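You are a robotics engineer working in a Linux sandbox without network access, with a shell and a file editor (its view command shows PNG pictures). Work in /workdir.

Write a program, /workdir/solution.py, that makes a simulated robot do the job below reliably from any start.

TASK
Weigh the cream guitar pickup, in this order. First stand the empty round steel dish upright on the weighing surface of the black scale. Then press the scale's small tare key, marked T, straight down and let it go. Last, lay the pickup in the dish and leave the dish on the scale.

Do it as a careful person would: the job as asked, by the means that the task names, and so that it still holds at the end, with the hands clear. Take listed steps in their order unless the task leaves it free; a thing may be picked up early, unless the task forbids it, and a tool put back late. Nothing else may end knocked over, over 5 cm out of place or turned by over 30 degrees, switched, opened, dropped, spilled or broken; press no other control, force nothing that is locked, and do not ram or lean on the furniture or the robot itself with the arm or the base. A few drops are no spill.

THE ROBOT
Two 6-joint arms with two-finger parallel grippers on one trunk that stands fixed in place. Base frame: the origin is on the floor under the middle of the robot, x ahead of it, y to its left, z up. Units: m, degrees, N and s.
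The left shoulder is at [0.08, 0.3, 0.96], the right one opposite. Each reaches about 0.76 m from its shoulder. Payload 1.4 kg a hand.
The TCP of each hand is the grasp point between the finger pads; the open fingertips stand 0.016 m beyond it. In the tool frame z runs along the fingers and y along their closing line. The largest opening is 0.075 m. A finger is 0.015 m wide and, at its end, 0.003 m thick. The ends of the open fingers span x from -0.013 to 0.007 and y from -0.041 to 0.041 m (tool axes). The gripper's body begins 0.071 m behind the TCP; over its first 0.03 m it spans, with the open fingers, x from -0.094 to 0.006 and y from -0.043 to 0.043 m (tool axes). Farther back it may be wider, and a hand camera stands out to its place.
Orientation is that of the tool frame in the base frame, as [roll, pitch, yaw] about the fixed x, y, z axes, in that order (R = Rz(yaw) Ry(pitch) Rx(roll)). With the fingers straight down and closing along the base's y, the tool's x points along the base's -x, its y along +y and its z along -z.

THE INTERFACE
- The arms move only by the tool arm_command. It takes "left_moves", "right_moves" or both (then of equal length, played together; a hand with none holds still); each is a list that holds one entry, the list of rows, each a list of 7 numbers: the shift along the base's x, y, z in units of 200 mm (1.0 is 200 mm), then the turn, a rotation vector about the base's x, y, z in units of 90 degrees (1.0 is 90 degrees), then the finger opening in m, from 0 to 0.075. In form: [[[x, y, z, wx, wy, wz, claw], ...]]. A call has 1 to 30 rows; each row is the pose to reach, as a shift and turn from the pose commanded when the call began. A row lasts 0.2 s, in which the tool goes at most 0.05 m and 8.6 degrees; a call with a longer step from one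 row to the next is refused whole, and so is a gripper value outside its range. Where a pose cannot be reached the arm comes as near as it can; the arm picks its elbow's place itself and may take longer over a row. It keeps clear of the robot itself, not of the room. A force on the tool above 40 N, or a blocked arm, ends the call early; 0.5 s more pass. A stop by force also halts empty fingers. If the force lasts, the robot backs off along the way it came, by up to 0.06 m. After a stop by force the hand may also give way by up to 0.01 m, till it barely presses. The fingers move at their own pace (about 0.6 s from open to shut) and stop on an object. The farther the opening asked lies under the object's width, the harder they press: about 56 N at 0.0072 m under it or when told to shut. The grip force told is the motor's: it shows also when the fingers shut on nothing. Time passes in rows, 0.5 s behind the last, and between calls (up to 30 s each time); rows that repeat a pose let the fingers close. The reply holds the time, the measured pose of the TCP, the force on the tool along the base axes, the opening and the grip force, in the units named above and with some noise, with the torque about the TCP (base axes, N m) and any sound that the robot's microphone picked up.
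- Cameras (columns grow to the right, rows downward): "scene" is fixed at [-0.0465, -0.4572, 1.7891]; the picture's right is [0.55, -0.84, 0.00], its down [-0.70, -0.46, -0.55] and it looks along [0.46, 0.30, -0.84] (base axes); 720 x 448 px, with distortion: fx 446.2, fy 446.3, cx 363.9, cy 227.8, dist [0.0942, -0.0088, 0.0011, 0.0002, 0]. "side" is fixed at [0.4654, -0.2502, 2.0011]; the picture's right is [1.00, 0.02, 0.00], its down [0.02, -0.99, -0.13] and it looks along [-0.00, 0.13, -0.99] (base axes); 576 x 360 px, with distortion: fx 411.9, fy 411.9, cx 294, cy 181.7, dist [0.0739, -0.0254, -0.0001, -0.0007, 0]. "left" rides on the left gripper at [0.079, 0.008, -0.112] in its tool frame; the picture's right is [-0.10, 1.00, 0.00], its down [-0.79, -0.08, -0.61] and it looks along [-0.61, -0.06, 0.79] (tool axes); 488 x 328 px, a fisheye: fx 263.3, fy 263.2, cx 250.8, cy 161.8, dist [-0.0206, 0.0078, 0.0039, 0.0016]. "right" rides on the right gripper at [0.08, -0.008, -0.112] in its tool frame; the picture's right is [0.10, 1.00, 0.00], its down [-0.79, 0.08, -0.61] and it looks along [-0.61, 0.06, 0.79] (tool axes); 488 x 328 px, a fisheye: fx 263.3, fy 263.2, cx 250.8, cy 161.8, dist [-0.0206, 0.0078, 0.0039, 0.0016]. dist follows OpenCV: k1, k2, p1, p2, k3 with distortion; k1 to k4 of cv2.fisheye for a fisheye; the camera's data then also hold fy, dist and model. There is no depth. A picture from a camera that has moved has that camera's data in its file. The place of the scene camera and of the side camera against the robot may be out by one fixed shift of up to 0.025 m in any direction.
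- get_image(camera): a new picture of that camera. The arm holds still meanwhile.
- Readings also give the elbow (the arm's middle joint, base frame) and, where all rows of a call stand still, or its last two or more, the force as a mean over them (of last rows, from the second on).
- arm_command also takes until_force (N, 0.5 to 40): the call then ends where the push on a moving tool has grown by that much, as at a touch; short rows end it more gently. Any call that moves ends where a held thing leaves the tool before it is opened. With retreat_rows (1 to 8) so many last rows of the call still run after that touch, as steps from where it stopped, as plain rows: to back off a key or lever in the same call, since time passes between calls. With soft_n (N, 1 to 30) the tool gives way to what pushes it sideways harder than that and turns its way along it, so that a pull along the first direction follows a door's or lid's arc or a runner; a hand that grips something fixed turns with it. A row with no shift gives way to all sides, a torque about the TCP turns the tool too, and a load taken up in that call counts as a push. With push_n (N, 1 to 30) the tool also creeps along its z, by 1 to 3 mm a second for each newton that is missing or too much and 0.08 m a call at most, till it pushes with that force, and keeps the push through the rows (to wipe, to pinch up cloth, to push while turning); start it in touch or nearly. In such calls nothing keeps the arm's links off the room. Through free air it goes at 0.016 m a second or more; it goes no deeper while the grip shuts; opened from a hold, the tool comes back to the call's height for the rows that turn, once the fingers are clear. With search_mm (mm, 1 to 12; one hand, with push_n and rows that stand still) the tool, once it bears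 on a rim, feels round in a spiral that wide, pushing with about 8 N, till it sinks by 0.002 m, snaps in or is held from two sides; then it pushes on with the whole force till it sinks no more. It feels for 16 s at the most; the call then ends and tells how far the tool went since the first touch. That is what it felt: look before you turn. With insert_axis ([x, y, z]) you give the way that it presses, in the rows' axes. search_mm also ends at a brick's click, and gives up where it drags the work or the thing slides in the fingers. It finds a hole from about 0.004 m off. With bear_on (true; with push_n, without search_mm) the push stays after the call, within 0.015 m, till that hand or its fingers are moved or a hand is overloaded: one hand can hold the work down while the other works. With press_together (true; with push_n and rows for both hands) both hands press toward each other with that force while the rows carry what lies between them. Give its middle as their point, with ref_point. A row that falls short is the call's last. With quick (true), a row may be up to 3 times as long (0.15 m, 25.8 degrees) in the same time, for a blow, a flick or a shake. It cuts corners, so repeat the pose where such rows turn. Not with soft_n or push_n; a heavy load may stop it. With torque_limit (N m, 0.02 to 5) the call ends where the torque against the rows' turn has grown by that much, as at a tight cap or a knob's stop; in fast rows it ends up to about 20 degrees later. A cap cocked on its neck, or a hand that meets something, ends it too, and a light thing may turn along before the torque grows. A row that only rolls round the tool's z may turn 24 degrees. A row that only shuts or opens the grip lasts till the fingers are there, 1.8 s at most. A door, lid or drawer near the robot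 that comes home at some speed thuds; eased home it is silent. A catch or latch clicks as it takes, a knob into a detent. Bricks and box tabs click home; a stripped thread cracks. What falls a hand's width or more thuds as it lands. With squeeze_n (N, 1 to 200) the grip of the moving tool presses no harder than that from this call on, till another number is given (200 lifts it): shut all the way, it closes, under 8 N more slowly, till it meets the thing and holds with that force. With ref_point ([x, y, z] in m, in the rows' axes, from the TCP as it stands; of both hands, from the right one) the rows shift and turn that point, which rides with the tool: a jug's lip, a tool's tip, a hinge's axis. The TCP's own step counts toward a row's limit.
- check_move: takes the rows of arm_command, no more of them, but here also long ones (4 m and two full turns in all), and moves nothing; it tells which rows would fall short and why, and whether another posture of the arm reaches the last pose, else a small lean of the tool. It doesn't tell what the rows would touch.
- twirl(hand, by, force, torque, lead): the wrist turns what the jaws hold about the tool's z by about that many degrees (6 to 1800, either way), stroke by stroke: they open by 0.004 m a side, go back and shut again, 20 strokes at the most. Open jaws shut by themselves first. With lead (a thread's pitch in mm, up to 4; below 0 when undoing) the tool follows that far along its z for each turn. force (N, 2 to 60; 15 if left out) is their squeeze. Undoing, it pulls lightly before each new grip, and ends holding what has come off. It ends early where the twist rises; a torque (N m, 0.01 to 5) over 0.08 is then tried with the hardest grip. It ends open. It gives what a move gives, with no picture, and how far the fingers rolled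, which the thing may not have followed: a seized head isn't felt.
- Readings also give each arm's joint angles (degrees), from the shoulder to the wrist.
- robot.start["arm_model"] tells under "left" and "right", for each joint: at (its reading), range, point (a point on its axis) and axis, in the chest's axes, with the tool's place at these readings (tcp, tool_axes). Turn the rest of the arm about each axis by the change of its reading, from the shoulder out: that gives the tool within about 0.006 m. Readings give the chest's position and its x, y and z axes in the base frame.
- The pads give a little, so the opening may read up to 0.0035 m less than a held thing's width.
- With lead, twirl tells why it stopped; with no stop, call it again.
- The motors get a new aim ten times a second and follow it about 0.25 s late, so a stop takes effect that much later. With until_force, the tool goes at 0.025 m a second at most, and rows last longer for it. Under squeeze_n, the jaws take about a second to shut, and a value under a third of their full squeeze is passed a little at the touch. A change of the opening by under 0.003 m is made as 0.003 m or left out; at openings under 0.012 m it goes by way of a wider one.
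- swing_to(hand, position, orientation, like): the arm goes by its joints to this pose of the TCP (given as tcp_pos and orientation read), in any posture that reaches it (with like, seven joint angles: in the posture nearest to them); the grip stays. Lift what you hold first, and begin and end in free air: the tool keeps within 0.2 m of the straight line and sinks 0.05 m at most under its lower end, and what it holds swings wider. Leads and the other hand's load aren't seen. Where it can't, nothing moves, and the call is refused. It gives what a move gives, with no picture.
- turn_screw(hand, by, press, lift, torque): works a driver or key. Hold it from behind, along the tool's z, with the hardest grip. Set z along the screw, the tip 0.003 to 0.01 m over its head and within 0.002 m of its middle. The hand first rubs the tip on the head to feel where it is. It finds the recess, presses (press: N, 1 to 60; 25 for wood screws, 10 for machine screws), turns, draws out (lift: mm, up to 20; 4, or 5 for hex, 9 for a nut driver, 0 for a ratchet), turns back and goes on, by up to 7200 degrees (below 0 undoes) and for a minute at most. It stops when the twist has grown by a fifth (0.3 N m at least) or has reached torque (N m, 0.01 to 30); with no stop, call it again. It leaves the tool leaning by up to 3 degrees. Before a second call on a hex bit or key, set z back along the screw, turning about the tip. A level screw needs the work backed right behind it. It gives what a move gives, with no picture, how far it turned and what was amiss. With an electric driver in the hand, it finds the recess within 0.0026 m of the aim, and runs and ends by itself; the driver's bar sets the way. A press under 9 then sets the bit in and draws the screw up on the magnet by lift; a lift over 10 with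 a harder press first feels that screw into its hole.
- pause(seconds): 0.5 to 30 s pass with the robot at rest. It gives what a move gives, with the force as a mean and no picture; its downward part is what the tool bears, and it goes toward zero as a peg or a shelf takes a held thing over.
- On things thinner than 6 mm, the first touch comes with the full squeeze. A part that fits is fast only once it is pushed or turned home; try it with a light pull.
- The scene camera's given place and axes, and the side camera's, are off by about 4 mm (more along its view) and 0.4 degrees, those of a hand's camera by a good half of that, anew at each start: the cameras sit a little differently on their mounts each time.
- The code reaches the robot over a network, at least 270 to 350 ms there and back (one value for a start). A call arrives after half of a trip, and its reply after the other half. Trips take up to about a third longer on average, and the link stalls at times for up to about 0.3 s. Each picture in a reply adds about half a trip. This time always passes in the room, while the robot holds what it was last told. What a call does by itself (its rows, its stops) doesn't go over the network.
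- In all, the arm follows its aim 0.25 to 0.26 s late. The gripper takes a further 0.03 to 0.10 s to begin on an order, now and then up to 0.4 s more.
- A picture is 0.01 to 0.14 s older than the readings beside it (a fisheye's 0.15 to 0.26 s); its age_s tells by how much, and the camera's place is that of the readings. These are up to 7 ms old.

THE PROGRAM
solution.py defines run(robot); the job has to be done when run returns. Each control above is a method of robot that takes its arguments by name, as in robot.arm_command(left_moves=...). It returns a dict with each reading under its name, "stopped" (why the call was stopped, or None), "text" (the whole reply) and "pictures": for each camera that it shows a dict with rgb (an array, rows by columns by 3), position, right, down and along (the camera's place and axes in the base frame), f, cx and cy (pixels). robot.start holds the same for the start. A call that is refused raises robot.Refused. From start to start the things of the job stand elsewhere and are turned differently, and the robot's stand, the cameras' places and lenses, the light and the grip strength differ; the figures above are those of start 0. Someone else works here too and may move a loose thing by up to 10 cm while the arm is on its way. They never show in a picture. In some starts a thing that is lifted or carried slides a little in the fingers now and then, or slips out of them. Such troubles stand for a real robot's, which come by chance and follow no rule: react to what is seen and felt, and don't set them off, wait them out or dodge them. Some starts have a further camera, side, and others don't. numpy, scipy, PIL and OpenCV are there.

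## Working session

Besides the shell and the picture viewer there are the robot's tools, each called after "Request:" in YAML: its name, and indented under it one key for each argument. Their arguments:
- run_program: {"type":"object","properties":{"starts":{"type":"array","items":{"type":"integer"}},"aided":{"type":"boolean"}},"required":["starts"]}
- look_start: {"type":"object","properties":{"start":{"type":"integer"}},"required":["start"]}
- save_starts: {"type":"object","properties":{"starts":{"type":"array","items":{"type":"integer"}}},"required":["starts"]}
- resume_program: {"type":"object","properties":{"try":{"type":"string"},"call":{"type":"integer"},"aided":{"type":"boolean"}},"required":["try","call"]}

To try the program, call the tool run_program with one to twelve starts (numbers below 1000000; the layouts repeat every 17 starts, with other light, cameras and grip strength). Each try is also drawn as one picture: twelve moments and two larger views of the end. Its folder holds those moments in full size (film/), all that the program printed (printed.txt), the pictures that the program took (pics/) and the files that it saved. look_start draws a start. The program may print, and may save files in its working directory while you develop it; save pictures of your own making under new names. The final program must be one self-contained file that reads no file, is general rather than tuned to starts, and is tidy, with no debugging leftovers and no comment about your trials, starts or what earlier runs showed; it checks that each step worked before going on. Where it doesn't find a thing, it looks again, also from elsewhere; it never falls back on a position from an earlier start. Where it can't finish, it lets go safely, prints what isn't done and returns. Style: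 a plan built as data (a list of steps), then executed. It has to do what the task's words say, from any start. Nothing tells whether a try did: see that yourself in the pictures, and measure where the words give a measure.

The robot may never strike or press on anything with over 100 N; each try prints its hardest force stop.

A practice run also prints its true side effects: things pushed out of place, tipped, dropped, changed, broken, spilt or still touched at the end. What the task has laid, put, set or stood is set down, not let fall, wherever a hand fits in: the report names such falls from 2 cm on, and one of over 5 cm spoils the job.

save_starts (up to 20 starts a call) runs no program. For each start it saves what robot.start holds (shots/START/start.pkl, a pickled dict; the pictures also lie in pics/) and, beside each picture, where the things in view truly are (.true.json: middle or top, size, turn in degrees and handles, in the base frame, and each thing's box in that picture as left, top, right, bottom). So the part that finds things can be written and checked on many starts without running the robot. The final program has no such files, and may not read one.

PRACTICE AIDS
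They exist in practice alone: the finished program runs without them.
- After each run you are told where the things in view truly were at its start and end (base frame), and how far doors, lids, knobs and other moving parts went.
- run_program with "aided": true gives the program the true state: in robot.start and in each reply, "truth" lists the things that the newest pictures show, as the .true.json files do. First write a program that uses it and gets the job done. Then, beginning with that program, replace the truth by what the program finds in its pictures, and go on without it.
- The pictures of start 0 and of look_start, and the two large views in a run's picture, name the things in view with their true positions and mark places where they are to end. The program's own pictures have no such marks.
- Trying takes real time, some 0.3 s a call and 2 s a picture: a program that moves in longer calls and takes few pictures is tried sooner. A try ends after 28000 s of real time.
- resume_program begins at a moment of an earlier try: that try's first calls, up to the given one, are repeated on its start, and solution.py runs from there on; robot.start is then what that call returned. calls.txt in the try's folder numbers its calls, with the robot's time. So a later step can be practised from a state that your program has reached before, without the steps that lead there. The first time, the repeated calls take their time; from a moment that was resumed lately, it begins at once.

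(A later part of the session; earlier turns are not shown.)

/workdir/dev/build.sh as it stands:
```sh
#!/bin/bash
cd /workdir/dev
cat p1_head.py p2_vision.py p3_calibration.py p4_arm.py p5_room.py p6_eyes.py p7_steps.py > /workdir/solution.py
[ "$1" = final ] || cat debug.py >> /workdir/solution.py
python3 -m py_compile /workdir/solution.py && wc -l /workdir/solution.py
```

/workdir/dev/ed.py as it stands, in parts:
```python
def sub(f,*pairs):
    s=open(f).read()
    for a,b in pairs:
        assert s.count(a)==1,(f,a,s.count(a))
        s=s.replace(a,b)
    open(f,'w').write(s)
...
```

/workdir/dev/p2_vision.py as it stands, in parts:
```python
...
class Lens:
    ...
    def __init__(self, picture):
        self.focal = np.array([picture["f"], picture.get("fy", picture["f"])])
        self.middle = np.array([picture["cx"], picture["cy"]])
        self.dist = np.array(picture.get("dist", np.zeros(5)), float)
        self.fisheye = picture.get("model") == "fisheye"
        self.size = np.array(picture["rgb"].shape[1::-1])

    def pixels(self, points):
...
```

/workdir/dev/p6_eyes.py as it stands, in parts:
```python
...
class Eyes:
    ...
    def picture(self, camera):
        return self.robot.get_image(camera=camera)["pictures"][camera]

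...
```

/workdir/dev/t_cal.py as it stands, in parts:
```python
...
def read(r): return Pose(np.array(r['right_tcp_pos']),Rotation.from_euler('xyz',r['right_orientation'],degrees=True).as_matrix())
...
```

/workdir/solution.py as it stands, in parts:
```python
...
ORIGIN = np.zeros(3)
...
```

```bash
cd /workdir/dev; cat p3_calibration.py p4_arm.py
```

```text
# ---------------------------------------------------------------- calibration

Edges = namedtuple("Edges", "points tangents bright")  # bright: the direction toward the lighter side


def edges_along(lines, fractions):
    """Edge points on straight lines, each line given as (start, end, direction of the lighter side)."""
    rows = [(a + t * (b - a), unit(b - a), bright) for a, b, bright in lines for t in fractions]
    return Edges(*np.array(rows, float).transpose(1, 0, 2))


def box_sides(middle, half, corner, outward):
    """The four straight sides of a level box with round corners."""
    lines = []
    for across, along in ((X_AXIS, Y_AXIS), (Y_AXIS, X_AXIS), (-X_AXIS, Y_AXIS), (-Y_AXIS, X_AXIS)):
        centre, reach = middle + across * np.append(half, 0), along * np.append(half - corner, 0)
        lines.append((centre - reach, centre + reach, outward * across))
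    return lines


def finger_edges(opening):
    lines = []
    for side in (-1, 1):
        back, front = ((c + Y_AXIS * opening / 2) * [1, side, 1] for c in (FINGER_BACK, FINGER_FRONT))
        outward = side * Y_AXIS
        lines += [(back[0], back[1], outward), (back[1], back[2], outward), (front[0], front[1], -outward)]
    return edges_along(lines, np.linspace(0.12, 0.75, 7))


DISPLAY_EDGES = edges_along(box_sides(DISPLAY_MIDDLE, DISPLAY_HALF, 0.003, -1), np.linspace(0, 1, 9))
OUTLINE_EDGES = edges_along(box_sides(UP * SCALE_HEIGHT, SCALE_HALF, SCALE_CORNER, 1), np.linspace(0, 1, 16))


def find_edges(view, placed, edges, reach):
    """Search some pixels across each edge; returns the pixels, the normals and which edges were found."""
    uv = view.lens.pixels(placed.at(edges.points))
    tangent = unit(view.lens.pixels(placed.at(edges.points + 1e-3 * edges.tangents)) - uv)
    normal = tangent[:, ::-1] * [-1, 1]
    lighter = view.lens.pixels(placed.at(edges.points + 1e-3 * edges.bright)) - uv
    normal *= np.sign((lighter * normal).sum(-1, keepdims=True))
    steps = np.arange(-reach, reach + 0.01, 0.25)
    across = uv[:, None] + steps[:, None] * normal[:, None]
    profile = np.mean([sample(view.grey, across + k * tangent[:, None]) for k in (-1.5, 0, 1.5)], axis=0)
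    slope = cv2.GaussianBlur(np.gradient(profile, 0.25, axis=1), (0, 0), 2, sigmaY=0.01)
    best = slope.argmax(1)
    uv = uv + steps[best, None] * normal
    return uv, normal, (slope.max(1) > 4) & (best > 0) & (best < len(steps) - 1) & view.sees(uv)


class Calibration:
    """A Kalman filter for what lies between the arm's readings and what its camera sees.

    Its state: the joints' offsets, the error of the camera's mount, the scale's x, y, z and yaw,
    and the slack that the offsets leave unexplained in the present posture.
    """

    JOINTS, MOUNT, SCALE, SLACK = slice(0, 6), slice(6, 12), slice(12, 16), slice(16, 22)
    SPREAD = np.array([1.5] * 6 + [0.003] * 3 + [0.3] * 3 + [0.05, 0.05, 0.004, 20] + [0.001] * 3 + [0.25] * 3)
    PIXEL_NOISE = 0.6

    def __init__(self, chain, mount):
        self.chain, self.given_mount = chain, mount
        self.state = np.zeros(len(self.SPREAD))
        self.state[self.SCALE] = [0, 0, BENCH_HEIGHT, 0]
        self.covariance = np.diag(self.SPREAD ** 2)

    def mount(self, state):
        return self.given_mount @ offset(state[..., self.MOUNT])

    def tool(self, joints, state):
        return self.chain.forward(joints + state[..., self.JOINTS]) @ offset(state[..., self.SLACK])

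    def camera(self, joints, state):
        return self.tool(joints, state) @ self.mount(state)

    def scale(self, state):
        return standing(*np.moveaxis(state[..., self.SCALE], -1, 0))

    def forget(self, part, value):
        """Begin anew with a part of the state."""
        part = np.arange(len(self.state))[part]
        self.state[part] = value
        self.covariance[part, :] = self.covariance[:, part] = 0
        self.covariance[part, part] = self.SPREAD[part] ** 2

    def fit(self, view, placed, rounds, state):
        """Match edges to the picture; placed(state) gives their frame in the camera's axes.

        Returns the new state, its covariance and the number of edge points that agree with it.
        """
        prior, steps = np.linalg.inv(self.covariance), self.SPREAD * 1e-3
        for edges, reach in rounds:
            uv, normal, found = find_edges(view, placed(state), edges, reach)
            for _ in range(4):
                trials = placed(state + np.vstack([0 * steps, np.diag(steps)]))
                misses = ((view.lens.pixels(trials.carry(edges.points)) - uv) * normal).sum(-1)
                miss, slopes = misses[0], (misses[1:] - misses[0]) / steps[:, None]
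                weighted = slopes * found / (1 + (miss / max(0.5, reach / 5)) ** 2) / self.PIXEL_NOISE ** 2
                information = prior + weighted @ slopes.T
                state = state - np.linalg.solve(information, weighted @ miss + prior @ (state - self.state))
        return state, np.linalg.inv(information), int((found & (np.abs(miss) < 1)).sum())

    def learn_mount(self, view, opening):
        """The outline of the open fingers tells how the camera sits on the hand."""
        edges = finger_edges(opening)
        state, covariance, agreeing = self.fit(view, lambda s: self.mount(s).inverse(),
                                               [(edges, reach) for reach in (8, 5, 3, 2)], self.state)
        if agreeing > 0.6 * len(edges.points):
            self.state, self.covariance = state, covariance
        return agreeing > 0.6 * len(edges.points)

    def learn_scale(self, view, joints, guess):
        """Match the scale's display and outline, which lie about at the guess; tells whether that worked."""
        eye = guess.local(view.pose.p)
        averted = ((OUTLINE_EDGES.points - eye) * OUTLINE_EDGES.bright).sum(-1) > 0.01
        both = Edges(*(np.vstack([a, b[averted]]) for a, b in zip(DISPLAY_EDGES, OUTLINE_EDGES)))
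        rounds = [(DISPLAY_EDGES, 6), (DISPLAY_EDGES, 4)] + [(both, reach) for reach in (14, 8, 4, 2)]
        start = self.state.copy()
        start[self.SCALE] = [*guess.p, guess.yaw]
        moved = copy.deepcopy(self)
        moved.forget(self.SCALE.start + np.array([0, 1, 3]), [*guess.p[:2], guess.yaw])
        for belief in (self, moved):
            state, covariance, agreeing = belief.fit(
                view, lambda s: self.camera(joints, s).inverse() @ self.scale(s), rounds, start)
            change = state - belief.state
            if agreeing >= 30 and change @ np.linalg.solve(belief.covariance, change) < 40:
                self.state, self.covariance = state, covariance
                return True
        return False


def display_shows_weight(view, scale):
    """Whether the text is as wide as several digits and not a lone 0; None if the view does not show it."""
    down, along = np.meshgrid(np.linspace(-0.75, 0.75, 14), np.linspace(-0.85, 0.85, 35))
    uv = view.project(scale.at(DISPLAY_MIDDLE + np.stack([down, along, 0 * down], -1) * np.append(DISPLAY_HALF, 0)))
    if not view.sees(uv).all():
        return None
    ink, outer = sample(view.grey, uv).std(1), np.abs(along[:, 0]) > 0.62
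    return bool(ink[outer].mean() > 0.5 * ink[~outer].mean())


# ---------------------------------------------------------------- the arm

SHARES = np.linspace(0, 1, 25)[1:, None]  # of a way, at which it is worked out


def lattice(spans):
    return np.stack(grid(*spans), -1)


def finger_sections(opening, side):
    return [(lattice(section) + Y_AXIS * opening / 2) * [1, side, 1] for section in FINGER_SECTIONS]


def hand_parts(opening):
    """The corners of the convex parts of the hand that its camera sees."""
    fingers = [finger_sections(opening, side) for side in (-1, 1)]
    return [np.vstack(finger[i:i + 2]) for finger in fingers for i in (0, 1)] + [lattice(BODY)]


def hand_points(opening):
    """Points all over the hand, for judging clearance."""
    fingers = [finger_sections(opening, side) for side in (-1, 1)]
    edges = [np.linspace(finger[i], finger[i + 1], 7).reshape(-1, 3) for finger in fingers for i in (0, 1)]
    return np.vstack(edges + [lattice(part) for part in (BODY, CAMERA, CAMERA_STALK)])


def between(a, b):
    """Poses on the straight way from a to b."""
    return Pose(a.p + SHARES * (b.p - a.p), from_rotvec(SHARES * to_rotvec(b.R @ a.R.T)) @ a.R)


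def apart(a, b):
    """The distance and the angle between poses."""
    cosine = (np.sum(a.R * b.R, axis=(-1, -2)) - 1) / 2
    return np.linalg.norm(a.p - b.p, axis=-1), np.degrees(np.arccos(np.clip(cosine, -1, 1)))


class Arm:
    """The working arm, in true poses: the calibration turns them into readings and back.

    Its joints are soft and come to rest off their aim, so the aim leads by their friction, and by a trim for the load.
    """

    ROWS = 28
    FRICTION = np.array([0.14, 0.58, 0.3, 0.3, 0.3, 0.24])  # the degrees by which each joint trails
    SOFTNESS = np.array([0.75, 0.75, 0.75, 3.5, 4, 4])  # degrees for each newton metre
    MOST_TRIM = np.array([2, 4, 5, 6, 3, 2])

    def __init__(self, robot):
        self.robot, self.reading = robot, robot.start
        self.chain = Chain(robot.start)
        mount = self.read_pose.inverse() @ given_pose(robot.start["pictures"][HAND])
        self.calibration = Calibration(self.chain, mount)
        self.aim = self.wanted = self.joints
        self.trim, self.opening = np.zeros(6), WIDE_OPEN

    @property
    def read_pose(self):
        angles = self.reading[HAND + "_orientation"]
        return Pose(np.array(self.reading[HAND + "_tcp_pos"]),
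                    Rotation.from_euler("xyz", angles, degrees=True).as_matrix())

    @property
    def joints(self):
        return self.chain.inverse(self.read_pose)[0]

    @property
    def pose(self):
        return self.calibration.tool(self.joints, self.calibration.state)

    @property
    def goal(self):
        """The pose to which the tool was last sent."""
        return self.calibration.tool(self.wanted, self.calibration.state)

    @property
    def camera(self):
        return self.calibration.camera(self.joints, self.calibration.state)

    @property
    def gap(self):
        return self.reading[HAND + "_finger_gap"]

    def solve(self, poses):
        """The joint readings at which the tool has these poses, and the degrees left to a limit."""
        state = self.calibration.state
        return self.chain.inverse(poses @ offset(state[Calibration.SLACK]).inverse(), state[Calibration.JOINTS])

    def trim_for(self, pose, force):
        """The trim with which the tool at this pose exerts a force."""
        chain = self.chain
        torques = [apply(link.R, axis) @ np.cross(pose.p - link.at(point), force)
                   for link, point, axis in zip(chain.links(self.solve(pose)[0]), chain.points, chain.axes)]
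        return self.SOFTNESS * torques

    def command(self, aims):
        """One call: a row for each set of joint angles, then two at rest."""
        now, poses = self.chain.forward(self.aim), self.chain.forward(np.vstack([aims, aims[[-1, -1]]]))
        rows = np.column_stack([(poses.p - now.p) / 0.2, to_rotvec(poses.R @ now.R.T) / 90,
                                np.full(len(poses.p), self.opening)])
        try:
            self.reading = self.robot.arm_command(**{HAND + "_moves": [rows.tolist()]})
        except self.robot.Refused as refusal:
            raise Trouble(f"the move was refused: {refusal}") from None
        self.aim = aims[-1]
        if self.reading["stopped"] or "out of reach" in self.reading["text"]:
            self.aim, self.wanted, self.trim = self.joints, self.joints, np.zeros(6)
            raise Trouble(f"the move ended early: {self.reading['stopped'] or 'out of reach'}")

    def follow(self, poses, step=0.025, trim=None):
        """Go along poses by at most a step a row, while the trim changes to the one given."""
        self.trim = np.clip(self.trim if trim is None else trim, -self.MOST_TRIM, self.MOST_TRIM)
        wanted = self.solve(poses)[0]
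        lead = self.trim + self.FRICTION * np.clip((wanted[-1] - self.joints) / 0.1, -1, 1)
        way = wanted + np.linspace(self.aim - self.wanted, lead, len(wanted) + 1)[1:]
        way = np.vstack([self.aim, np.clip(way, self.chain.low + 1.5, self.chain.high - 1.5)])
        distances, angles = apart(self.chain.forward(way[:-1]), self.chain.forward(way[1:]))
        progress = np.append(0, np.cumsum(np.maximum(distances, angles / 200) / step + 1e-6))
        marks = np.linspace(0, progress[-1], int(progress[-1]) + 2)[1:]
        aims = np.column_stack([np.interp(marks, progress, angle) for angle in way.T])
        self.wanted = wanted[-1]
        for first in range(0, len(aims), self.ROWS):
            self.command(aims[first:first + self.ROWS])

    def move(self, goal, step=0.012, trim=None):
        """Go straight to a pose."""
        self.follow(between(self.goal, goal), step, trim)

    def settle(self, goal, tolerance=0.002, tries=4):
        """Go straight to a pose and trim away what it sags; returns the distance that remains."""
        self.move(goal)
        for _ in range(tries):
            distance, angle = apart(self.pose, goal)
            if max(distance, angle / 1000) < tolerance:
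                break
            self.move(goal, trim=self.trim + (self.solve(goal)[0] - self.joints) * min(1, 0.01 / distance))
        return apart(self.pose, goal)[0]

    def lower(self, depth):
        """Aim lower; tells whether the tool followed."""
        height = self.pose.p[2]
        self.move(self.goal.shifted(-UP * depth), depth / 2)
        return height - self.pose.p[2] > depth / 3

    def relax(self):
        """Aim at where the tool is, so that it neither presses nor springs away."""
        self.move(self.pose, trim=np.zeros(6))

    def grip(self, opening):
        self.opening = opening
        self.command(np.tile(self.aim, (3, 1)))
```

```bash
cd /workdir/dev; cat p5_room.py p6_eyes.py
```

```text
# ---------------------------------------------------------------- the bench and what stands on it

DISH_POINTS = np.vstack([ring(*circle, 16) for circle in (DISH_RIM, DISH_FLOOR, DISH_FOOT)])
PICKUP_POINTS = np.vstack([lattice([np.linspace(-1, 1, 5) * PICKUP_HALF[0], np.array([-1, 1]) * PICKUP_HALF[1],
                                    (0, PICKUP_HEIGHT)]), lattice([(-PICKUP_TABS, PICKUP_TABS), (0,), (0,)])])
SCALE_POINTS = lattice([np.array([-1, 1]) * half for half in SCALE_HALF] + [(0,)])


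def scale_distance(points):
    return box_distance(points, np.append(SCALE_HALF, SCALE_HEIGHT))


def dish_distance(points):
    """Distance from the dish's wall."""
    section = np.stack([np.hypot(points[..., 0], points[..., 1]), points[..., 2]], -1) - DISH_FLOOR
    wall = DISH_WALL - DISH_FLOOR
    nearest = np.clip(section @ wall / (wall @ wall), 0, 1)[..., None] * wall
    return np.linalg.norm(section - nearest, axis=-1)


def pickup_distance(points):
    return box_distance(points, np.append(PICKUP_HALF, PICKUP_HEIGHT))


# mark: the point to look at; play: how far its pose may be off at a second look, as a shift and a rotation vector
Thing = namedtuple("Thing", "finder least_score points distance mark play")
THINGS = {
    "scale": Thing(SCALE, 0.6, SCALE_POINTS, scale_distance, 0.6 * DISPLAY_MIDDLE, [0.006, 0.006, 0, 0, 0, 2]),
    "dish": Thing(DISH, 0.43, DISH_POINTS, dish_distance, np.zeros(3), [0.004, 0.004, 0.002, 0.7, 0.7, 0]),
    "pickup": Thing(PICKUP, 0.6, PICKUP_POINTS, pickup_distance, np.zeros(3), [0.004, 0.004, 0.002, 0, 0, 3]),
}
LENIENCE = 0.8  # this share of the least score is enough where a thing is known to be
HANGING_PLAY = [0.001, 0.001, 0.003, 4, 4, 1]  # of the dish about the fingers that pinch it


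class Room:
    """Where the things are believed to be. What lies behind them is unknown, so the hand keeps out of there."""

    def __init__(self):
        self.bench = BENCH_HEIGHT
        self.poses = {}
        self.seen = set()  # the things that a picture has shown since they were last disturbed
        self.dropped = {}  # where things have slipped out of the fingers
        self.depth = NEAR_DEPTH  # how far ahead the bench is known to be free

    def put(self, name, pose):
        """Record a thing that a picture shows."""
        self.poses[name] = pose
        self.seen.add(name)

    def free_up_to(self, name):
        """The bench is free as far back as a loose thing stands on it."""
        pose = self.poses[name]
        if name != "scale" and pose.p[2] < self.bench + SCALE_HEIGHT / 4:
            self.depth = max(self.depth, pose.carry(THINGS[name].points)[:, 0].max())

    def in_dish(self, point):
        return "dish" in self.poses and flat_distance(point, self.poses["dish"].p) < DISH_FLOOR[0]

    def support(self, name, point):
        """The height at which a thing would stand at this place."""
        if name == "pickup" and self.in_dish(point):
            return self.poses["dish"].p[2] + DISH_INSIDE
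        on_scale = "scale" in self.poses and box_distance(self.poses["scale"].local(point), SCALE_HALF) < 0
        return self.bench + SCALE_HEIGHT * on_scale

    def room_ahead(self, points):
        room = self.depth - points[..., 0]
        if "scale" in self.poses:
            room = np.maximum(room, -box_distance(self.poses["scale"].local(points), SCALE_HALF + 0.02))
        return room

    def crowding(self, points, margins, ignore):
        """0 where all points keep their margins, 1 where one touches something."""
        distances = [THINGS[name].distance(pose.local(points))
                     for name, pose in self.poses.items() if name not in ignore]
        distances += [points[..., 2] - self.bench, self.room_ahead(points) + margins]
        return np.maximum(1 - np.min(distances, axis=0) / margins, 0).max(-1)


# ---------------------------------------------------------------- choosing poses

def leaning(tilt=0.0, side=0.0, roll=0.0):
    """Fingers down, rolled about themselves, then leant sideways and tilted toward +x."""
    return turn(Y_AXIS, -tilt) @ turn(X_AXIS, side) @ turn(UP, roll) @ FINGERS_DOWN


def tip_at(point, R):
    """Tool poses with the fingertips at a point."""
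    return Pose(point - apply(R, FINGERTIP), R)


def raised(poses, height):
    """Poses drawn back, half upward and half along the fingers, till they are that much higher."""
    way = UP - poses.R[..., 2]
    return poses.shifted(way * height / way[..., 2:])


class Planner:
    """Picks tool poses from candidates. A strain of 0 is comfortable; from 1 on a pose is impossible."""

    def __init__(self, arm, room):
        self.arm, self.room = arm, room

    def strain(self, poses, opening, margin, ignore=(), load=None):
        """How near poses come to the arm's limits or to things; load is the points of a held thing."""
        joints, spare = self.arm.solve(poses)
        strain = np.maximum(1 - spare / 5, 0)
        able = strain < 1
        hand = hand_points(opening) if load is None else np.vstack([hand_points(opening), load])
        wrist = self.arm.chain.forward(joints[able] * [1, 1, 1, 1, 1, 0]).carry(lattice(WRIST))
        margins = margin + 0.04 * np.linalg.norm(np.vstack([hand, lattice(WRIST)]), axis=-1)
        points = np.concatenate([poses.take(able).carry(hand), wrist], axis=-2)
        strain[able] = np.hypot(strain[able], self.room.crowding(points, margins, ignore))
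        return strain

    def approach_strain(self, poses, *args):
        """The worst strain on the way down to poses."""
        strain = self.strain(poses, *args)
        for share in (1, 0.6, 0.3):
            able = strain < 1
            strain[able] = np.maximum(strain[able], self.strain(raised(poses.take(able), share * HOVER), *args))
        return strain

    @staticmethod
    def cost(strain, dislike=0.0):
        return np.where(strain < 0.8, 8 * strain ** 2 + dislike, np.inf)

    @staticmethod
    def best(poses, costs):
        return poses.take(costs.argmin()), costs.min()

    @staticmethod
    def feasible(choice, what):
        """The pose of a (pose, cost) pair, if it can be taken at all."""
        if np.isinf(choice[1]):
            raise Trouble(f"there is no way to {what}")
        return choice[0]

    def facing(self, point):
        return turn(UP, self.arm.chain.bearing(point))

    def travel(self, goal, ignore=(), load=None):
        """Go to a pose by the joints, arched as much as is needed to stay clear."""
        arm = self.arm
        start, end = arm.wanted, arm.solve(goal)[0]
        direct = arm.calibration.tool(start + SHARES * (end - start), arm.calibration.state)
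        arches = np.array([0, 0.02, 0.04, 0.07])
        ways = [raised(direct, arch * np.sin(np.pi * SHARES)) for arch in arches]
        strains = [np.mean(self.strain(way, arm.opening, 0.025, ignore, load) ** 4) ** 0.25 for way in ways]
        step, trim = (0.025, np.zeros(6)) if load is None else (0.015, arm.trim)
        arm.follow(ways[np.argmin(strains + arches)], step, trim)

    def waiting_pose(self):
        return Pose(WAITING_PLACE, self.facing(WAITING_PLACE) @ leaning(15))

    def viewpoint(self, target, roll):
        """The best tool pose, rolled about as asked, from which the target shows clear of the fingers; its cost."""
        tilt, side, rolls, distance, short = grid(range(0, 50, 5), (-20, -10, 0, 10, 20),
                                                  roll + np.arange(-45, 46, 15), (0.23, 0.26), (0, 0.05, 0.12))
        facing, mount = self.facing(target), self.arm.calibration.given_mount
        R = facing @ leaning(tilt, side, rolls)
        sight = mount.R @ unit([0, -0.33, 1])
        poses = Pose(target - short[:, None] * facing[:, 0] - apply(R, mount.p + distance[:, None] * sight), R)
        dislike = 3 * (1 + apply(R, sight)[:, 2]) + np.abs(rolls - roll) / 60 + np.abs(side) / 100 + short * 30
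        return self.best(poses, self.cost(self.strain(poses, WIDE_OPEN, 0.03), dislike))

    def dish_hand(self, dish, hold):
        """The best tool pose for the dish to be at a pose with this hold, turned any way and tipped a bit; its cost."""
        yaw, tip = grid(range(-90, 91, 10), (0, 4, 8, 12))
        tipped = Pose(hold.p, turn(Y_AXIS, -tip) @ hold.R)
        poses = dish @ standing(0, 0, 0, self.arm.chain.bearing(dish.p) - dish.yaw + yaw) @ tipped
        strain = self.approach_strain(poses, BY_WALL.opening, 0.006, ["dish"])
        return self.best(poses, self.cost(strain, np.abs(yaw) / 90 + (tip / 6) ** 2))

    def dish_grasp(self, dish, goal):
        """A pinch of the dish's wall that serves both where it stands and where it is to go; its cost."""
        wall = np.array([-DISH_WALL[0], 0, DISH_WALL[1]]) + 0.007 * leaning(DISH_FLARE)[:, 2]
        choices = []
        for roll, lean in zip(*grid((-90, 90), (10, 20, 28, 35, 42))):
            hold = Pose(wall, turn(Y_AXIS, -DISH_FLARE) @ turn(UP, roll) @ leaning(lean))
            (grasp, here), (_, there) = self.dish_hand(dish, hold), self.dish_hand(goal, hold)
            choices.append((grasp, here + there + abs(lean - 20) / 40))
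        return min(choices, key=lambda choice: choice[1])

    def key_hand(self, key):
        """The best tool pose that sets the tip of the shut fingers on the key; its cost."""
        tilt, roll = grid(range(14, 45, 3), range(-45, 46, 15))
        poses = tip_at(key, self.facing(key) @ turn(UP, roll) @ leaning(tilt))
        strain = self.approach_strain(poses, 0, 0.008, ["scale"])
        return self.best(poses, self.cost(strain, tilt / 20 + np.abs(roll) / 60))

    def pickup_hand(self, dish, hold, grip):
        """The best tool pose for the pickup to lie in the dish with this hold; its cost."""
        ahead, aside, yaw, tip = grid((-0.018, -0.012, -0.006, 0, 0.006), (-0.008, 0, 0.008), range(-90, 91, 15),
                                      (-3, 0, 3, 6, 9))
        facing = self.facing(dish.p)
        lift = DISH_INSIDE + PICKUP_TABS * np.abs(np.sin(np.radians(tip)))
        away = standing(0, 0, 0, angle_about(UP, hold.R[:, 2], X_AXIS)) @ hold
        poses = Pose(dish.p + np.stack([ahead, aside, lift], -1) @ facing.T,
                     facing @ turn(UP, yaw) @ turn(Y_AXIS, -tip)) @ away
        strain = self.approach_strain(poses, min(grip.most_gap + 0.007, WIDE_OPEN), 0.004, ["pickup"])
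        dislike = np.hypot(ahead, aside) / 0.015 + np.abs(yaw) / 120 + np.abs(tip) / 6
        return self.best(poses, self.cost(strain, dislike))

    def pickup_grasp(self, pickup, dish):
        """A pinch of the pickup that serves both where it lies and in the dish; its cost and its grip."""
        choices = []
        for grip, yaw, freedom, backs, height in ((BY_SIDES, 0, 1.0, (0, 0.007, 0.014), 0.004),
                                                  (BY_ENDS, 90, 0.4, (0.002, 0.006, 0.01), 0.006)):
            flip, skew, cant = grid((0, 180), *(np.linspace(-most, most, 5) * freedom for most in (16, 10)))
            lift = UP * (height + grip.opening / 2 * np.abs(np.sin(np.radians(cant))))[:, None]
            frames = pickup @ Pose(lift, turn(UP, yaw + flip + skew) @ turn(X_AXIS, cant))
            awkward = ((skew / 10) ** 2 + (cant / 6) ** 2) / freedom + 1 - freedom
            for lean, back in zip(*grid((10, 20, 28, 34, 40, 44, 47), backs)):
                hold = tip_at(-back * X_AXIS, leaning(lean))
                strain = self.approach_strain(frames @ hold, grip.opening, 0.002, ["pickup"])
                grasp, cost = self.best(frames @ hold, self.cost(strain, awkward + back / 0.015 + abs(lean - 20) / 30))
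                if cost < min((choice[1] for choice in choices), default=np.inf):
                    cost += self.pickup_hand(dish, pickup.inverse() @ grasp, grip)[1]
                choices.append((grasp, cost, grip))
        return min(choices, key=lambda choice: choice[1])


# ---------------------------------------------------------------- finding things

def within_reach(pose):
    return box_distance(pose.p - BENCH_MIDDLE, BENCH_HALF) < 0


class Eyes:
    """Finds things with the cameras and keeps the room's record of them."""

    def __init__(self, robot, arm, room, planner):
        self.robot, self.arm, self.room, self.planner = robot, arm, room, planner
        self.fixed_views = {name: View(picture) for name, picture in robot.start["pictures"].items()
                            if name in FIXED_CAMERAS}
        self.rolls = dict.fromkeys(THINGS, 0)  # a thing that was missed is next looked for from another side
        self.scale_seen = False  # in the newest view
        self.shows_weight = None  # on the display in the newest view; None where it could not be read
        arm.calibration.learn_mount(View(robot.start["pictures"][HAND]), arm.gap)

    def picture(self, camera):
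        return self.robot.get_image(camera=camera)["pictures"][camera]

    def view(self):
        """What the hand's camera shows past the fingers."""
        view = View(self.picture(HAND), self.arm.camera)
        for part in hand_parts(self.arm.gap):
            view.hide(self.arm.pose.carry(part))
        return view

    def look(self):
        """A view that also improves the calibration if it shows the scale."""
        self.arm.calibration.forget(Calibration.SLACK, 0)
        view = self.view()
        self.scale_seen, self.shows_weight = False, None
        if "scale" in self.room.poses:
            self.sight_scale(view, self.room.poses["scale"].at(DISPLAY_MIDDLE), 0.03)
        return view

    def sight_scale(self, view, middle, half):
        """Measure the scale if its display shows within a square round a point."""
        calibration, room, past = self.arm.calibration, self.room, copy.deepcopy(view)
        if "dish" in room.poses:
            past.hide(room.poses["dish"].carry(DISH_POINTS))
        hits = [hit for pattern in (SCALE, LADEN_SCALE) for hit in pattern.find(past, middle, half, room.bench)]
        if "scale" in room.poses:
            hits.append(refine(LADEN_SCALE, past, room.poses["scale"], THINGS["scale"].play))
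        for score, guess in best_first(hits)[:3]:
            if score > THINGS["scale"].least_score and calibration.learn_scale(past, self.arm.joints, guess):
                scale = calibration.scale(calibration.state)
                room.bench, view.pose = scale.p[2], self.arm.camera
                room.put("scale", scale)
                self.scale_seen, self.shows_weight = True, display_shows_weight(view, scale)
                return

    def choose(self, name, hits):
        """The pose of the best hit that is good enough, else None."""
        room = self.room
        for score, pose in best_first(hits):
            known = name in room.seen and flat_distance(pose.p, room.poses[name].p) < 0.015
            if within_reach(pose) and score > THINGS[name].least_score * (LENIENCE if known else 1):
                return pose
        return None

    def spot(self, name, view, near, half):
        """The pose of a thing if the view shows it within a square round a point, else None."""
        room = self.room
        if name == "scale":
            if not self.scale_seen:
                self.sight_scale(view, near, half + 0.03)
            return room.poses["scale"] if self.scale_seen else None
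        levels = {room.support(name, point) for point in area(near, half, half / 3, 0).reshape(-1, 3)}
        pose = self.choose(name, [hit for z in levels for hit in THINGS[name].finder.find(view, near, half, z)
                                  if room.support(name, hit[1].p) == z])
        if pose is None and name == "dish" and name in room.dropped:
            pose = self.choose(name, DISH.find_fallen(view, room.dropped[name], 0.06, room.bench))
        return pose

    def measure(self, name, view, expected, play=None, pivot=ORIGIN):
        """The exact pose of a thing that should be at about the expected one."""
        thing = THINGS[name]
        score, pose = refine(thing.finder, view, expected, play or thing.play, pivot)
        if score < LENIENCE * thing.least_score:
            self.room.seen.discard(name)
            raise Trouble(f"the {name} is not where it was")
        return pose

    def suggestions(self, name):
        """Places that the fixed cameras suggest; those that they agree on come first."""
        thing = THINGS[name]
        hits = [(score / thing.least_score, pose.at(thing.mark)) for view in self.fixed_views.values()
                for score, pose in thing.finder.find(view, BENCH_MIDDLE, BENCH_HALF[1], self.room.bench)
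                if within_reach(pose)]
        rated = [(sum(other ** 4 for other, at in hits if flat_distance(at, place) < 0.06), place)
                 for _, place in hits]
        places = []
        for _, place in best_first(rated):
            if all(flat_distance(place, earlier) > 0.06 for earlier in places):
                places.append(place)
        return places[:3]

    def places(self, name):
        """Where to look for a thing: where it was, where the fixed cameras suggest, then all over the bench."""
        if name in self.room.poses:
            yield self.room.poses[name].at(THINGS[name].mark)
        else:
            yield from self.suggestions(name)[:1]
        self.planner.travel(self.planner.waiting_pose())
        self.fixed_views = {camera: View(self.picture(camera)) for camera in self.fixed_views}
        yield from self.suggestions(name)
        for y in np.linspace(-0.75, 0.75, 5) * BENCH_HALF[1]:
            yield BENCH_MIDDLE + y * Y_AXIS

    def look_at(self, place, roll):
        """A view of a place, or None if the hand cannot get to see it."""
        pose, cost = self.planner.viewpoint(np.append(place[:2], self.room.support("pickup", place)), roll)
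        if np.isinf(cost):
            return None
        self.arm.opening = WIDE_OPEN
        self.planner.travel(pose)
        return self.look()

    def locate(self, name):
        """Find a thing and measure it from a good viewpoint."""
        for place in self.places(name):
            for _ in range(3):
                view = self.look_at(place, self.rolls[name])
                pose = view and self.spot(name, view, place, 0.13)
                if pose is None:
                    break
                self.room.put(name, pose)
                aimed, place = place, pose.at(THINGS[name].mark)
                if flat_distance(aimed, place) < 0.05:
                    self.room.free_up_to(name)
                    return pose
            self.room.seen.discard(name)
            self.rolls[name] = wrapped(self.rolls[name] + 40, 120)
        raise Trouble(f"the {name} is nowhere to be seen")
```

```bash
cd /workdir/dev; cat p7_steps.py; cat debug.py; cat brief.sh; cat ed.py
```

```text
# ---------------------------------------------------------------- the job

# hold: the tool's pose on the thing; refuge: the tool's pose for putting it down if something goes wrong
Load = namedtuple("Load", "grip hold refuge")


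class Job:
    """The steps of the job, the checks that they are done, and the handling that they share."""

    def __init__(self, robot):
        self.arm, self.room = Arm(robot), Room()
        self.planner = Planner(self.arm, self.room)
        self.eyes = Eyes(robot, self.arm, self.room, self.planner)
        self.load = None
        self.calibrated = self.tared = False

    def approach(self, name, pose, opening):
        """Go to just above a pose at a thing, by way of another look; returns the pose as that corrects it."""
        self.arm.opening = opening
        self.planner.travel(raised(pose, HOVER))
        expected = self.room.poses[name]
        self.room.poses[name] = self.eyes.measure(name, self.eyes.look(), expected)
        pose = self.room.poses[name] @ expected.inverse() @ pose
        self.arm.settle(raised(pose, 0.022))
        self.room.seen.discard(name)
        return pose

    def holding(self):
        return self.load.grip.least_gap < self.arm.gap < self.load.grip.most_gap

    def check_grip(self):
        if not self.holding():
            raise Trouble(f"the fingers do not hold the {self.load.grip.name}")

    def take(self, grip, grasp):
        """Grip a thing with this tool pose and lift it."""
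        arm, room, name = self.arm, self.room, grip.name
        grasp = self.approach(name, grasp, grip.opening)
        if arm.settle(grasp, tries=1) > 0.006:
            raise Trouble(f"the fingers do not get round the {name}")
        self.load = Load(grip, room.poses[name].inverse() @ arm.pose, arm.pose)
        arm.grip(0.0)
        self.check_grip()
        lifted = raised(arm.pose, max(room.bench + CARRY - room.poses[name].p[2], 0.02))
        arm.move(lifted, trim=arm.trim_for(lifted, UP * grip.weight))
        arm.settle(lifted, 0.004)
        self.check_grip()

    def set_down(self, rest):
        """Lower the load till its support bears it, with the tool at about this pose, and let go."""
        arm = self.arm
        arm.move(raised(rest, 0.008), 0.006)
        arm.move(rest, 0.003, np.zeros(6))
        for _ in range(6):
            if not arm.lower(0.004):
                break
        self.let_go()

    def let_go(self):
        arm, room, (grip, hold, _) = self.arm, self.room, self.load
        thing = arm.pose @ hold.inverse()
        room.poses[grip.name] = standing(*thing.p[:2], room.support(grip.name, thing.p), thing.yaw)
        if not self.holding():
            room.dropped[grip.name] = thing.p
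        self.load = None
        arm.relax()
        arm.grip(min(arm.gap + grip.release, WIDE_OPEN))
        self.back_off()

    def back_off(self):
        self.arm.relax()
        self.arm.move(raised(self.arm.goal, HOVER))

    def recover(self):
        """After a trouble: put back what the hand still holds, and get the fingers clear."""
        if self.load is None:
            if self.arm.pose.p[2] < self.room.bench + 0.08:
                self.back_off()
        elif self.holding():
            self.arm.move(raised(self.load.refuge, CARRY))
            self.set_down(self.load.refuge)
        else:
            self.let_go()

    def dish_hold(self):
        """Measure how the dish hangs in the fingers; the dish's x is taken to point away from them."""
        self.check_grip()
        tool, hold = self.arm.pose, self.load.hold
        hold = self.eyes.measure("dish", self.eyes.view(), tool @ hold.inverse(), HANGING_PLAY, hold.p).inverse() @ tool
        self.load = self.load._replace(hold=standing(0, 0, 0, angle_about(UP, -hold.p, X_AXIS)) @ hold)
        return self.load.hold

    def survey(self):
        """Find the scale, calibrate the arm on it from three sides, and find the pickup, which is in the way."""
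        arm = self.arm
        arm.move(arm.goal.shifted(UP * max(BENCH_HEIGHT + 0.095 - arm.goal.p[2], 0)), 0.025)
        self.planner.travel(self.planner.waiting_pose())
        scale = self.eyes.locate("scale")
        for roll in (-70, 70):
            self.eyes.look_at(scale.at(THINGS["scale"].mark), roll)
            if not self.eyes.scale_seen:
                scale = self.eyes.locate("scale")
        self.eyes.locate("pickup")
        self.calibrated = True

    def move_dish(self):
        arm, planner = self.arm, self.planner
        dish = self.eyes.locate("dish")
        if self.dish_on_scale():
            return
        self.tared = self.tared and self.pickup_in_dish()
        goal = standing(*self.room.poses["scale"].at(PAN_MIDDLE), 0)
        self.take(BY_WALL, planner.feasible(planner.dish_grasp(dish, goal), "take the dish"))
        hold = self.dish_hold()
        rest = planner.feasible(planner.dish_hand(goal, hold), "set the dish down")
        above = rest.shifted(UP * (CARRY - SCALE_HEIGHT))
        arm.follow(between(arm.goal @ hold.inverse(), above @ hold.inverse()) @ hold, 0.015)
        self.load = self.load._replace(refuge=rest)
        arm.settle(above, 0.004)
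        self.set_down(planner.feasible(planner.dish_hand(goal, self.dish_hold()), "set the dish down"))
        self.eyes.locate("dish")

    def press_key(self):
        arm, room, planner, eyes = self.arm, self.room, self.planner, self.eyes
        eyes.locate("scale")
        if not self.dish_on_scale():
            return
        press = planner.feasible(planner.key_hand(room.poses["scale"].at(KEY_TOP)), "reach the key")
        arm.opening = 0.0
        planner.travel(raised(press, HOVER))
        arm.settle(press.shifted(UP * 0.025))
        eyes.look()
        if not eyes.scale_seen:
            raise Trouble("the scale is not where it was")
        press = tip_at(room.poses["scale"].at(KEY_TOP), press.R)
        arm.settle(press.shifted(UP * 0.015))
        arm.settle(press.shifted(UP * 0.008))
        for _ in range(7):
            arm.lower(0.004)
            clicked = "click" in arm.reading["text"]
            if clicked:
                break
        trim = arm.trim
        arm.move(arm.goal, trim=trim + arm.trim_for(press, -UP * KEY_FORCE))
        arm.move(press.shifted(UP * 0.025), trim=trim)
        eyes.locate("scale")
        self.tared = clicked if eyes.shows_weight is None else not eyes.shows_weight

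    def move_pickup(self):
        planner, room = self.planner, self.room
        pickup = self.eyes.locate("pickup")
        if self.pickup_in_dish():
            return
        *choice, grip = planner.pickup_grasp(pickup, room.poses["dish"])
        self.take(grip, planner.feasible(choice, "take the pickup"))
        hold = self.load.hold
        rest = planner.feasible(planner.pickup_hand(room.poses["dish"], hold, grip), "lay the pickup down")
        planner.travel(raised(rest, HOVER), ["pickup"], hold.inverse().carry(PICKUP_POINTS))
        self.arm.settle(raised(rest, HOVER), 0.004)
        expected = room.poses["dish"]
        rest = rest.shifted(self.eyes.measure("dish", self.eyes.view(), expected).p - expected.p)
        self.arm.settle(raised(rest, 0.02), 0.003)
        self.set_down(rest)
        self.eyes.locate("dish")
        self.eyes.locate("pickup")

    def withdraw(self):
        self.planner.travel(self.planner.waiting_pose())

    def surveyed(self):
        return self.calibrated

    def dish_on_scale(self):
        poses = self.room.poses
        return "dish" in self.room.seen and flat_distance(poses["dish"].p, poses["scale"].at(PAN_MIDDLE)) < 0.02

    def scale_tared(self):
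        return self.tared

    def pickup_in_dish(self):
        room, pickup = self.room, self.room.poses.get("pickup")
        return "pickup" in room.seen and room.in_dish(pickup.p) and pickup.p[2] > room.poses["dish"].p[2]

    def hand_clear(self):
        return flat_distance(self.arm.pose.p, WAITING_PLACE) < 0.04


Step = namedtuple("Step", "name act done tries")
PLAN = [
    Step("find the scale and the pickup", Job.survey, Job.surveyed, 3),
    Step("stand the dish on the scale", Job.move_dish, Job.dish_on_scale, 8),
    Step("press the tare key", Job.press_key, Job.scale_tared, 5),
    Step("lay the pickup in the dish", Job.move_pickup, Job.pickup_in_dish, 8),
    Step("take the hand away", Job.withdraw, Job.hand_clear, 3),
]


def attempt(job, name, *actions):
    """Carry out actions one after another; tells whether that went without trouble."""
    try:
        for action in actions:
            action(job)
        return True
    except Trouble as trouble:
        print(f"Trying to {name}: {trouble}.")
        return False


def run(robot):
    """Always work on the first step that is not done, so that one which has come undone is done again."""
    job = Job(robot)
    tries = dict.fromkeys(PLAN, 0)
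    while left := [step for step in PLAN if not step.done(job)]:
        step = left[0]
        if tries[step] == step.tries:
            attempt(job, "get clear", Job.recover, Job.withdraw)
            print("Not done:", "; ".join(step.name for step in PLAN if not step.done(job)))
            return
        tries[step] += 1
        if not attempt(job, step.name, step.act):
            attempt(job, "get clear", Job.recover)
    print("Done: the pickup lies in the dish on the tared scale.")


# ======== development logging (not part of the final program)
import functools, pickle as _pickle, traceback as _tb, time as _time
_LOG, _REC = open("dbg.txt", "w"), []
np.set_printoptions(linewidth=220, suppress=True, precision=1)
_TRUTH, _CMD = {}, []
def _say(*a):
    print(*a, file=_LOG, flush=True)
def _mm(v):
    return np.round(np.asarray(v) * 1e3, 1)
class _Robot:
    def __init__(self, robot):
        self._r, self.start, self.Refused, self.n = robot, robot.start, robot.Refused, 0
        self._truth(robot.start)
    def _truth(self, reply):
        for o in reply.get("truth") or []:
            _TRUTH[o["name"]] = o
    def __getattr__(self, name):
        def call(**kw):
            self.n += 1
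            reply = getattr(self._r, name)(**kw)
            self._truth(reply)
            return reply
        return call
def _wrap(cls, name, after):
    f = getattr(cls, name, None)
    if f is None: return
    @functools.wraps(f)
    def g(self, *a, **k):
        out = f(self, *a, **k)
        after(self, out, *a, **k)
        return out
    setattr(cls, name, g)
def _cmd(arm, out, rows, **k):
    r = arm.reading
    _CMD.append(dict(n=arm.robot.n, rows=np.array(rows), k=k, read=tuple(arm.read_pose), joints=r["right_joint angles"], F=r["right_ft_force"], T=r["right_ft_torque"], gap=r["right_finger_gap"], stopped=r["stopped"], t=r["time"]))
    extra = [l for l in r["text"].split("\n") if not l.startswith(("left_", "right_", "right joints", "left joints", "chest", "time", "truth")) and l.strip()]
    _say(f"  #{arm.robot.n} t{r['time']:.0f} n{len(rows)} g{_mm(arm.goal.p)} e{_mm(arm.pose.p - arm.goal.p)} a{apart(arm.pose, arm.goal)[1]:.1f} F{np.array(r['right_ft_force'])} gap {r['right_finger_gap']*1e3:.1f}/{r['right_grasp_force']:.0f}", k or "", r["stopped"] or "", " ".join(extra)[:200])
def _settle(arm, out, goal, *a, **k):
    _say(f" settle {out*1e3:.1f} trim {arm.trim} q {arm.joints}")
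_NAMES = {"dish": "steel parts dish", "pickup": "cream humbucker pickup", "scale": "bench scale"}
def _err(name, pose, room):
    t, pan = _TRUTH.get(_NAMES[name]), _TRUTH.get("bench scale pan")
    if t is None or pan is None or "scale" not in room.poses: return ""
    mid = pose.at(UP * {"dish": .021, "pickup": .009, "scale": .009}[name])
    return f"ERR {_mm(room.poses['scale'].local(mid) - PAN_MIDDLE + pan['top'] - t['centre'])} yaw {wrapped(pose.yaw - room.poses['scale'].yaw - t.get('yaw', 0), 180):.1f} true tilt {t.get('tilt')}"
def _look(eyes, view, *a, **k):
    c = eyes.arm.calibration
    _say(f"LOOK #{eyes.robot.n} scale_seen {eyes.scale_seen} weight {eyes.shows_weight} q {c.state[:6]} scale {_mm(c.state[12:15])} {c.state[15]:.1f} slack {_mm(c.state[16:19])}")
    _REC.pop(); _view(eyes, view)
def _view(eyes, view):
    c = eyes.arm.calibration
    _REC.append(dict(n=eyes.robot.n, picture=eyes._last, joints=eyes.arm.joints, state=c.state.copy(), camera=tuple(view.pose), tool=tuple(eyes.arm.pose), gap=eyes.arm.gap, truth=copy.deepcopy(_TRUTH), things={k: tuple(v) for k, v in eyes.room.poses.items()}))
def _picture(eyes, out, camera):
    eyes._last = out
def _spot(eyes, pose, name, view, *a, **k):
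    if pose is None: return _say(f"SPOT {name} None")
    _say(f"SPOT {name} {_mm(pose.p)} {pose.yaw:.1f} score {float(THINGS[name].finder.score(view, pose)):.2f}", _err(name, pose, eyes.room))
def _near(eyes, out, name, view, pose, *a):
    _say(f"MEASURE #{eyes.robot.n} {name} score {float(THINGS[name].finder.score(view, out)):.2f} {_mm(out.p)} tilt {out.tilt:.1f} vs expected {_mm(out.p - pose.p)} {to_rotvec(out.R @ pose.R.T)}", _err(name, out, eyes.room))
_wrap(Arm, "command", _cmd); _wrap(Arm, "settle", _settle)
_wrap(Eyes, "picture", _picture); _wrap(Eyes, "look", _look); _wrap(Eyes, "spot", _spot); _wrap(Eyes, "measure", _near); _wrap(Eyes, "view", _view)
_wrap(Planner, "pickup_grasp", lambda p, out, *a, **k: _say(f"GRASP cost {out[1]:.1f} {out[2]}"))
def _enter(name):
    f = getattr(Job, name)
    @functools.wraps(f)
    def g(self, *a, **k):
        _say(f"== {name}")
        try:
            out = f(self, *a, **k)
        except Trouble as e:
            _say(f"== {name} TROUBLE {e}"); raise
        if isinstance(out, (bool, np.bool_)): _say(f"== {name} -> {out}")
        return out
    setattr(Job, name, g)
for _n in "approach take set_down let_go recover survey move_dish press_key move_pickup withdraw".split():
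    _enter(_n)
PLAN = [s._replace(act=getattr(Job, s.act.__name__)) for s in PLAN]
_run = run
def run(robot):
    try:
        _run(_Robot(robot))
    except Exception:
        _say(_tb.format_exc()); print("CRASH", _tb.format_exc()[-300:])
    finally:
        _pickle.dump(_REC, open("looks.pkl", "wb"))
        _pickle.dump((_CMD, {k: v for k, v in robot.start.items() if k != "pictures"}), open("cmds.pkl", "wb"))
#!/bin/bash
# brief.sh RUNGLOB [from-pattern]
for r in /workdir/runs/$1; do echo "--- $(basename $r)"; awk -v p="${2:-.}" '$0~p{f=1} f' $r/dbg.txt | grep -E "^(SPOT|MEASURE|DROP|GRASP|Traceback|  File|[A-Za-z]*Error)|^== (survey|move_dish|press_key|move_pickup) TROUBLE" | grep -v "SPOT scale" | sed -E 's/ vs expected.*ERR/ ERR/; s/ yaw -?[0-9.]+//; s/Grip\(name=.pickup., //; s/, least_gap.*//' | cut -c1-130; done
def sub(f,*pairs):
    s=open(f).read()
    for a,b in pairs:
        assert s.count(a)==1,(f,a,s.count(a))
        s=s.replace(a,b)
    open(f,'w').write(s)
def cut(f,a,b,new):
    s=open(f).read(); i=s.index(a); j=s.index(b,i) if b else len(s)
    open(f,'w').write(s[:i]+new+s[j:])
```

```bash
cd /workdir/dev; mkdir -p old4; cp p*.py old4/; python3 - <<'E'
from ed import *
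sub('p5_room.py',("np.zeros(3), [0.004, 0.004, 0.002, 0, 0, 3])","ORIGIN, [0.004, 0.004, 0, 0, 0, 3])"),
    ("dish_distance, np.zeros(3), [","dish_distance, ORIGIN, ["))
E
./build.sh final
python3 - <<'E'
import ast,re
s=open('/workdir/solution.py').read()
t=ast.parse(s)
names=set()
for n in ast.walk(t):
    if isinstance(n,(ast.FunctionDef,ast.ClassDef)): names.add(n.name)
    if isinstance(n,ast.Name) and isinstance(n.ctx,ast.Store): names.add(n.id)
    if isinstance(n,ast.Attribute) and isinstance(n.ctx,ast.Store): names.add(n.attr)
    if isinstance(n,ast.arg): names.add(n.arg)
for n in sorted(names):
    if len(re.findall(r'\b'+n+r'\b',s))<2: print('unused',n)
print([i+1 for i,l in enumerate(s.split('\n')) if len(l)>120])
E
python3 -m pyflakes /workdir/solution.py; ls /workdir /workdir/runs | tail -30
```

```text
1368 /workdir/solution.py
unused __matmul__
unused size
[]
015_start114
015_start115
015_start116
015_start117
015_start118
016_start119
016_start121
016_start123
016_start125
016_start127
016_start129
016_start131
016_start133
016_start135
016_start137
016_start140
016_start142
017_start123
017_start129
017_start131
017_start133
017_start137
018_start129
018_start131
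018_start133
018_start137
019_start119
019_start121
019_start127
019_start140
python3.13: No module named pyflakes
```

```bash
cd /workdir/dev; python3 - <<'E'
from ed import *
sub('p2_vision.py',('''        self.size = np.array(picture["rgb"].shape[1::-1])\n''',''))
E
grep -n "\.size" p*.py debug.py; ./build.sh; ls /workdir
```

```text
1455 /workdir/solution.py
__pycache__
dev
pics
runs
shots
solution.py
start0
view
```

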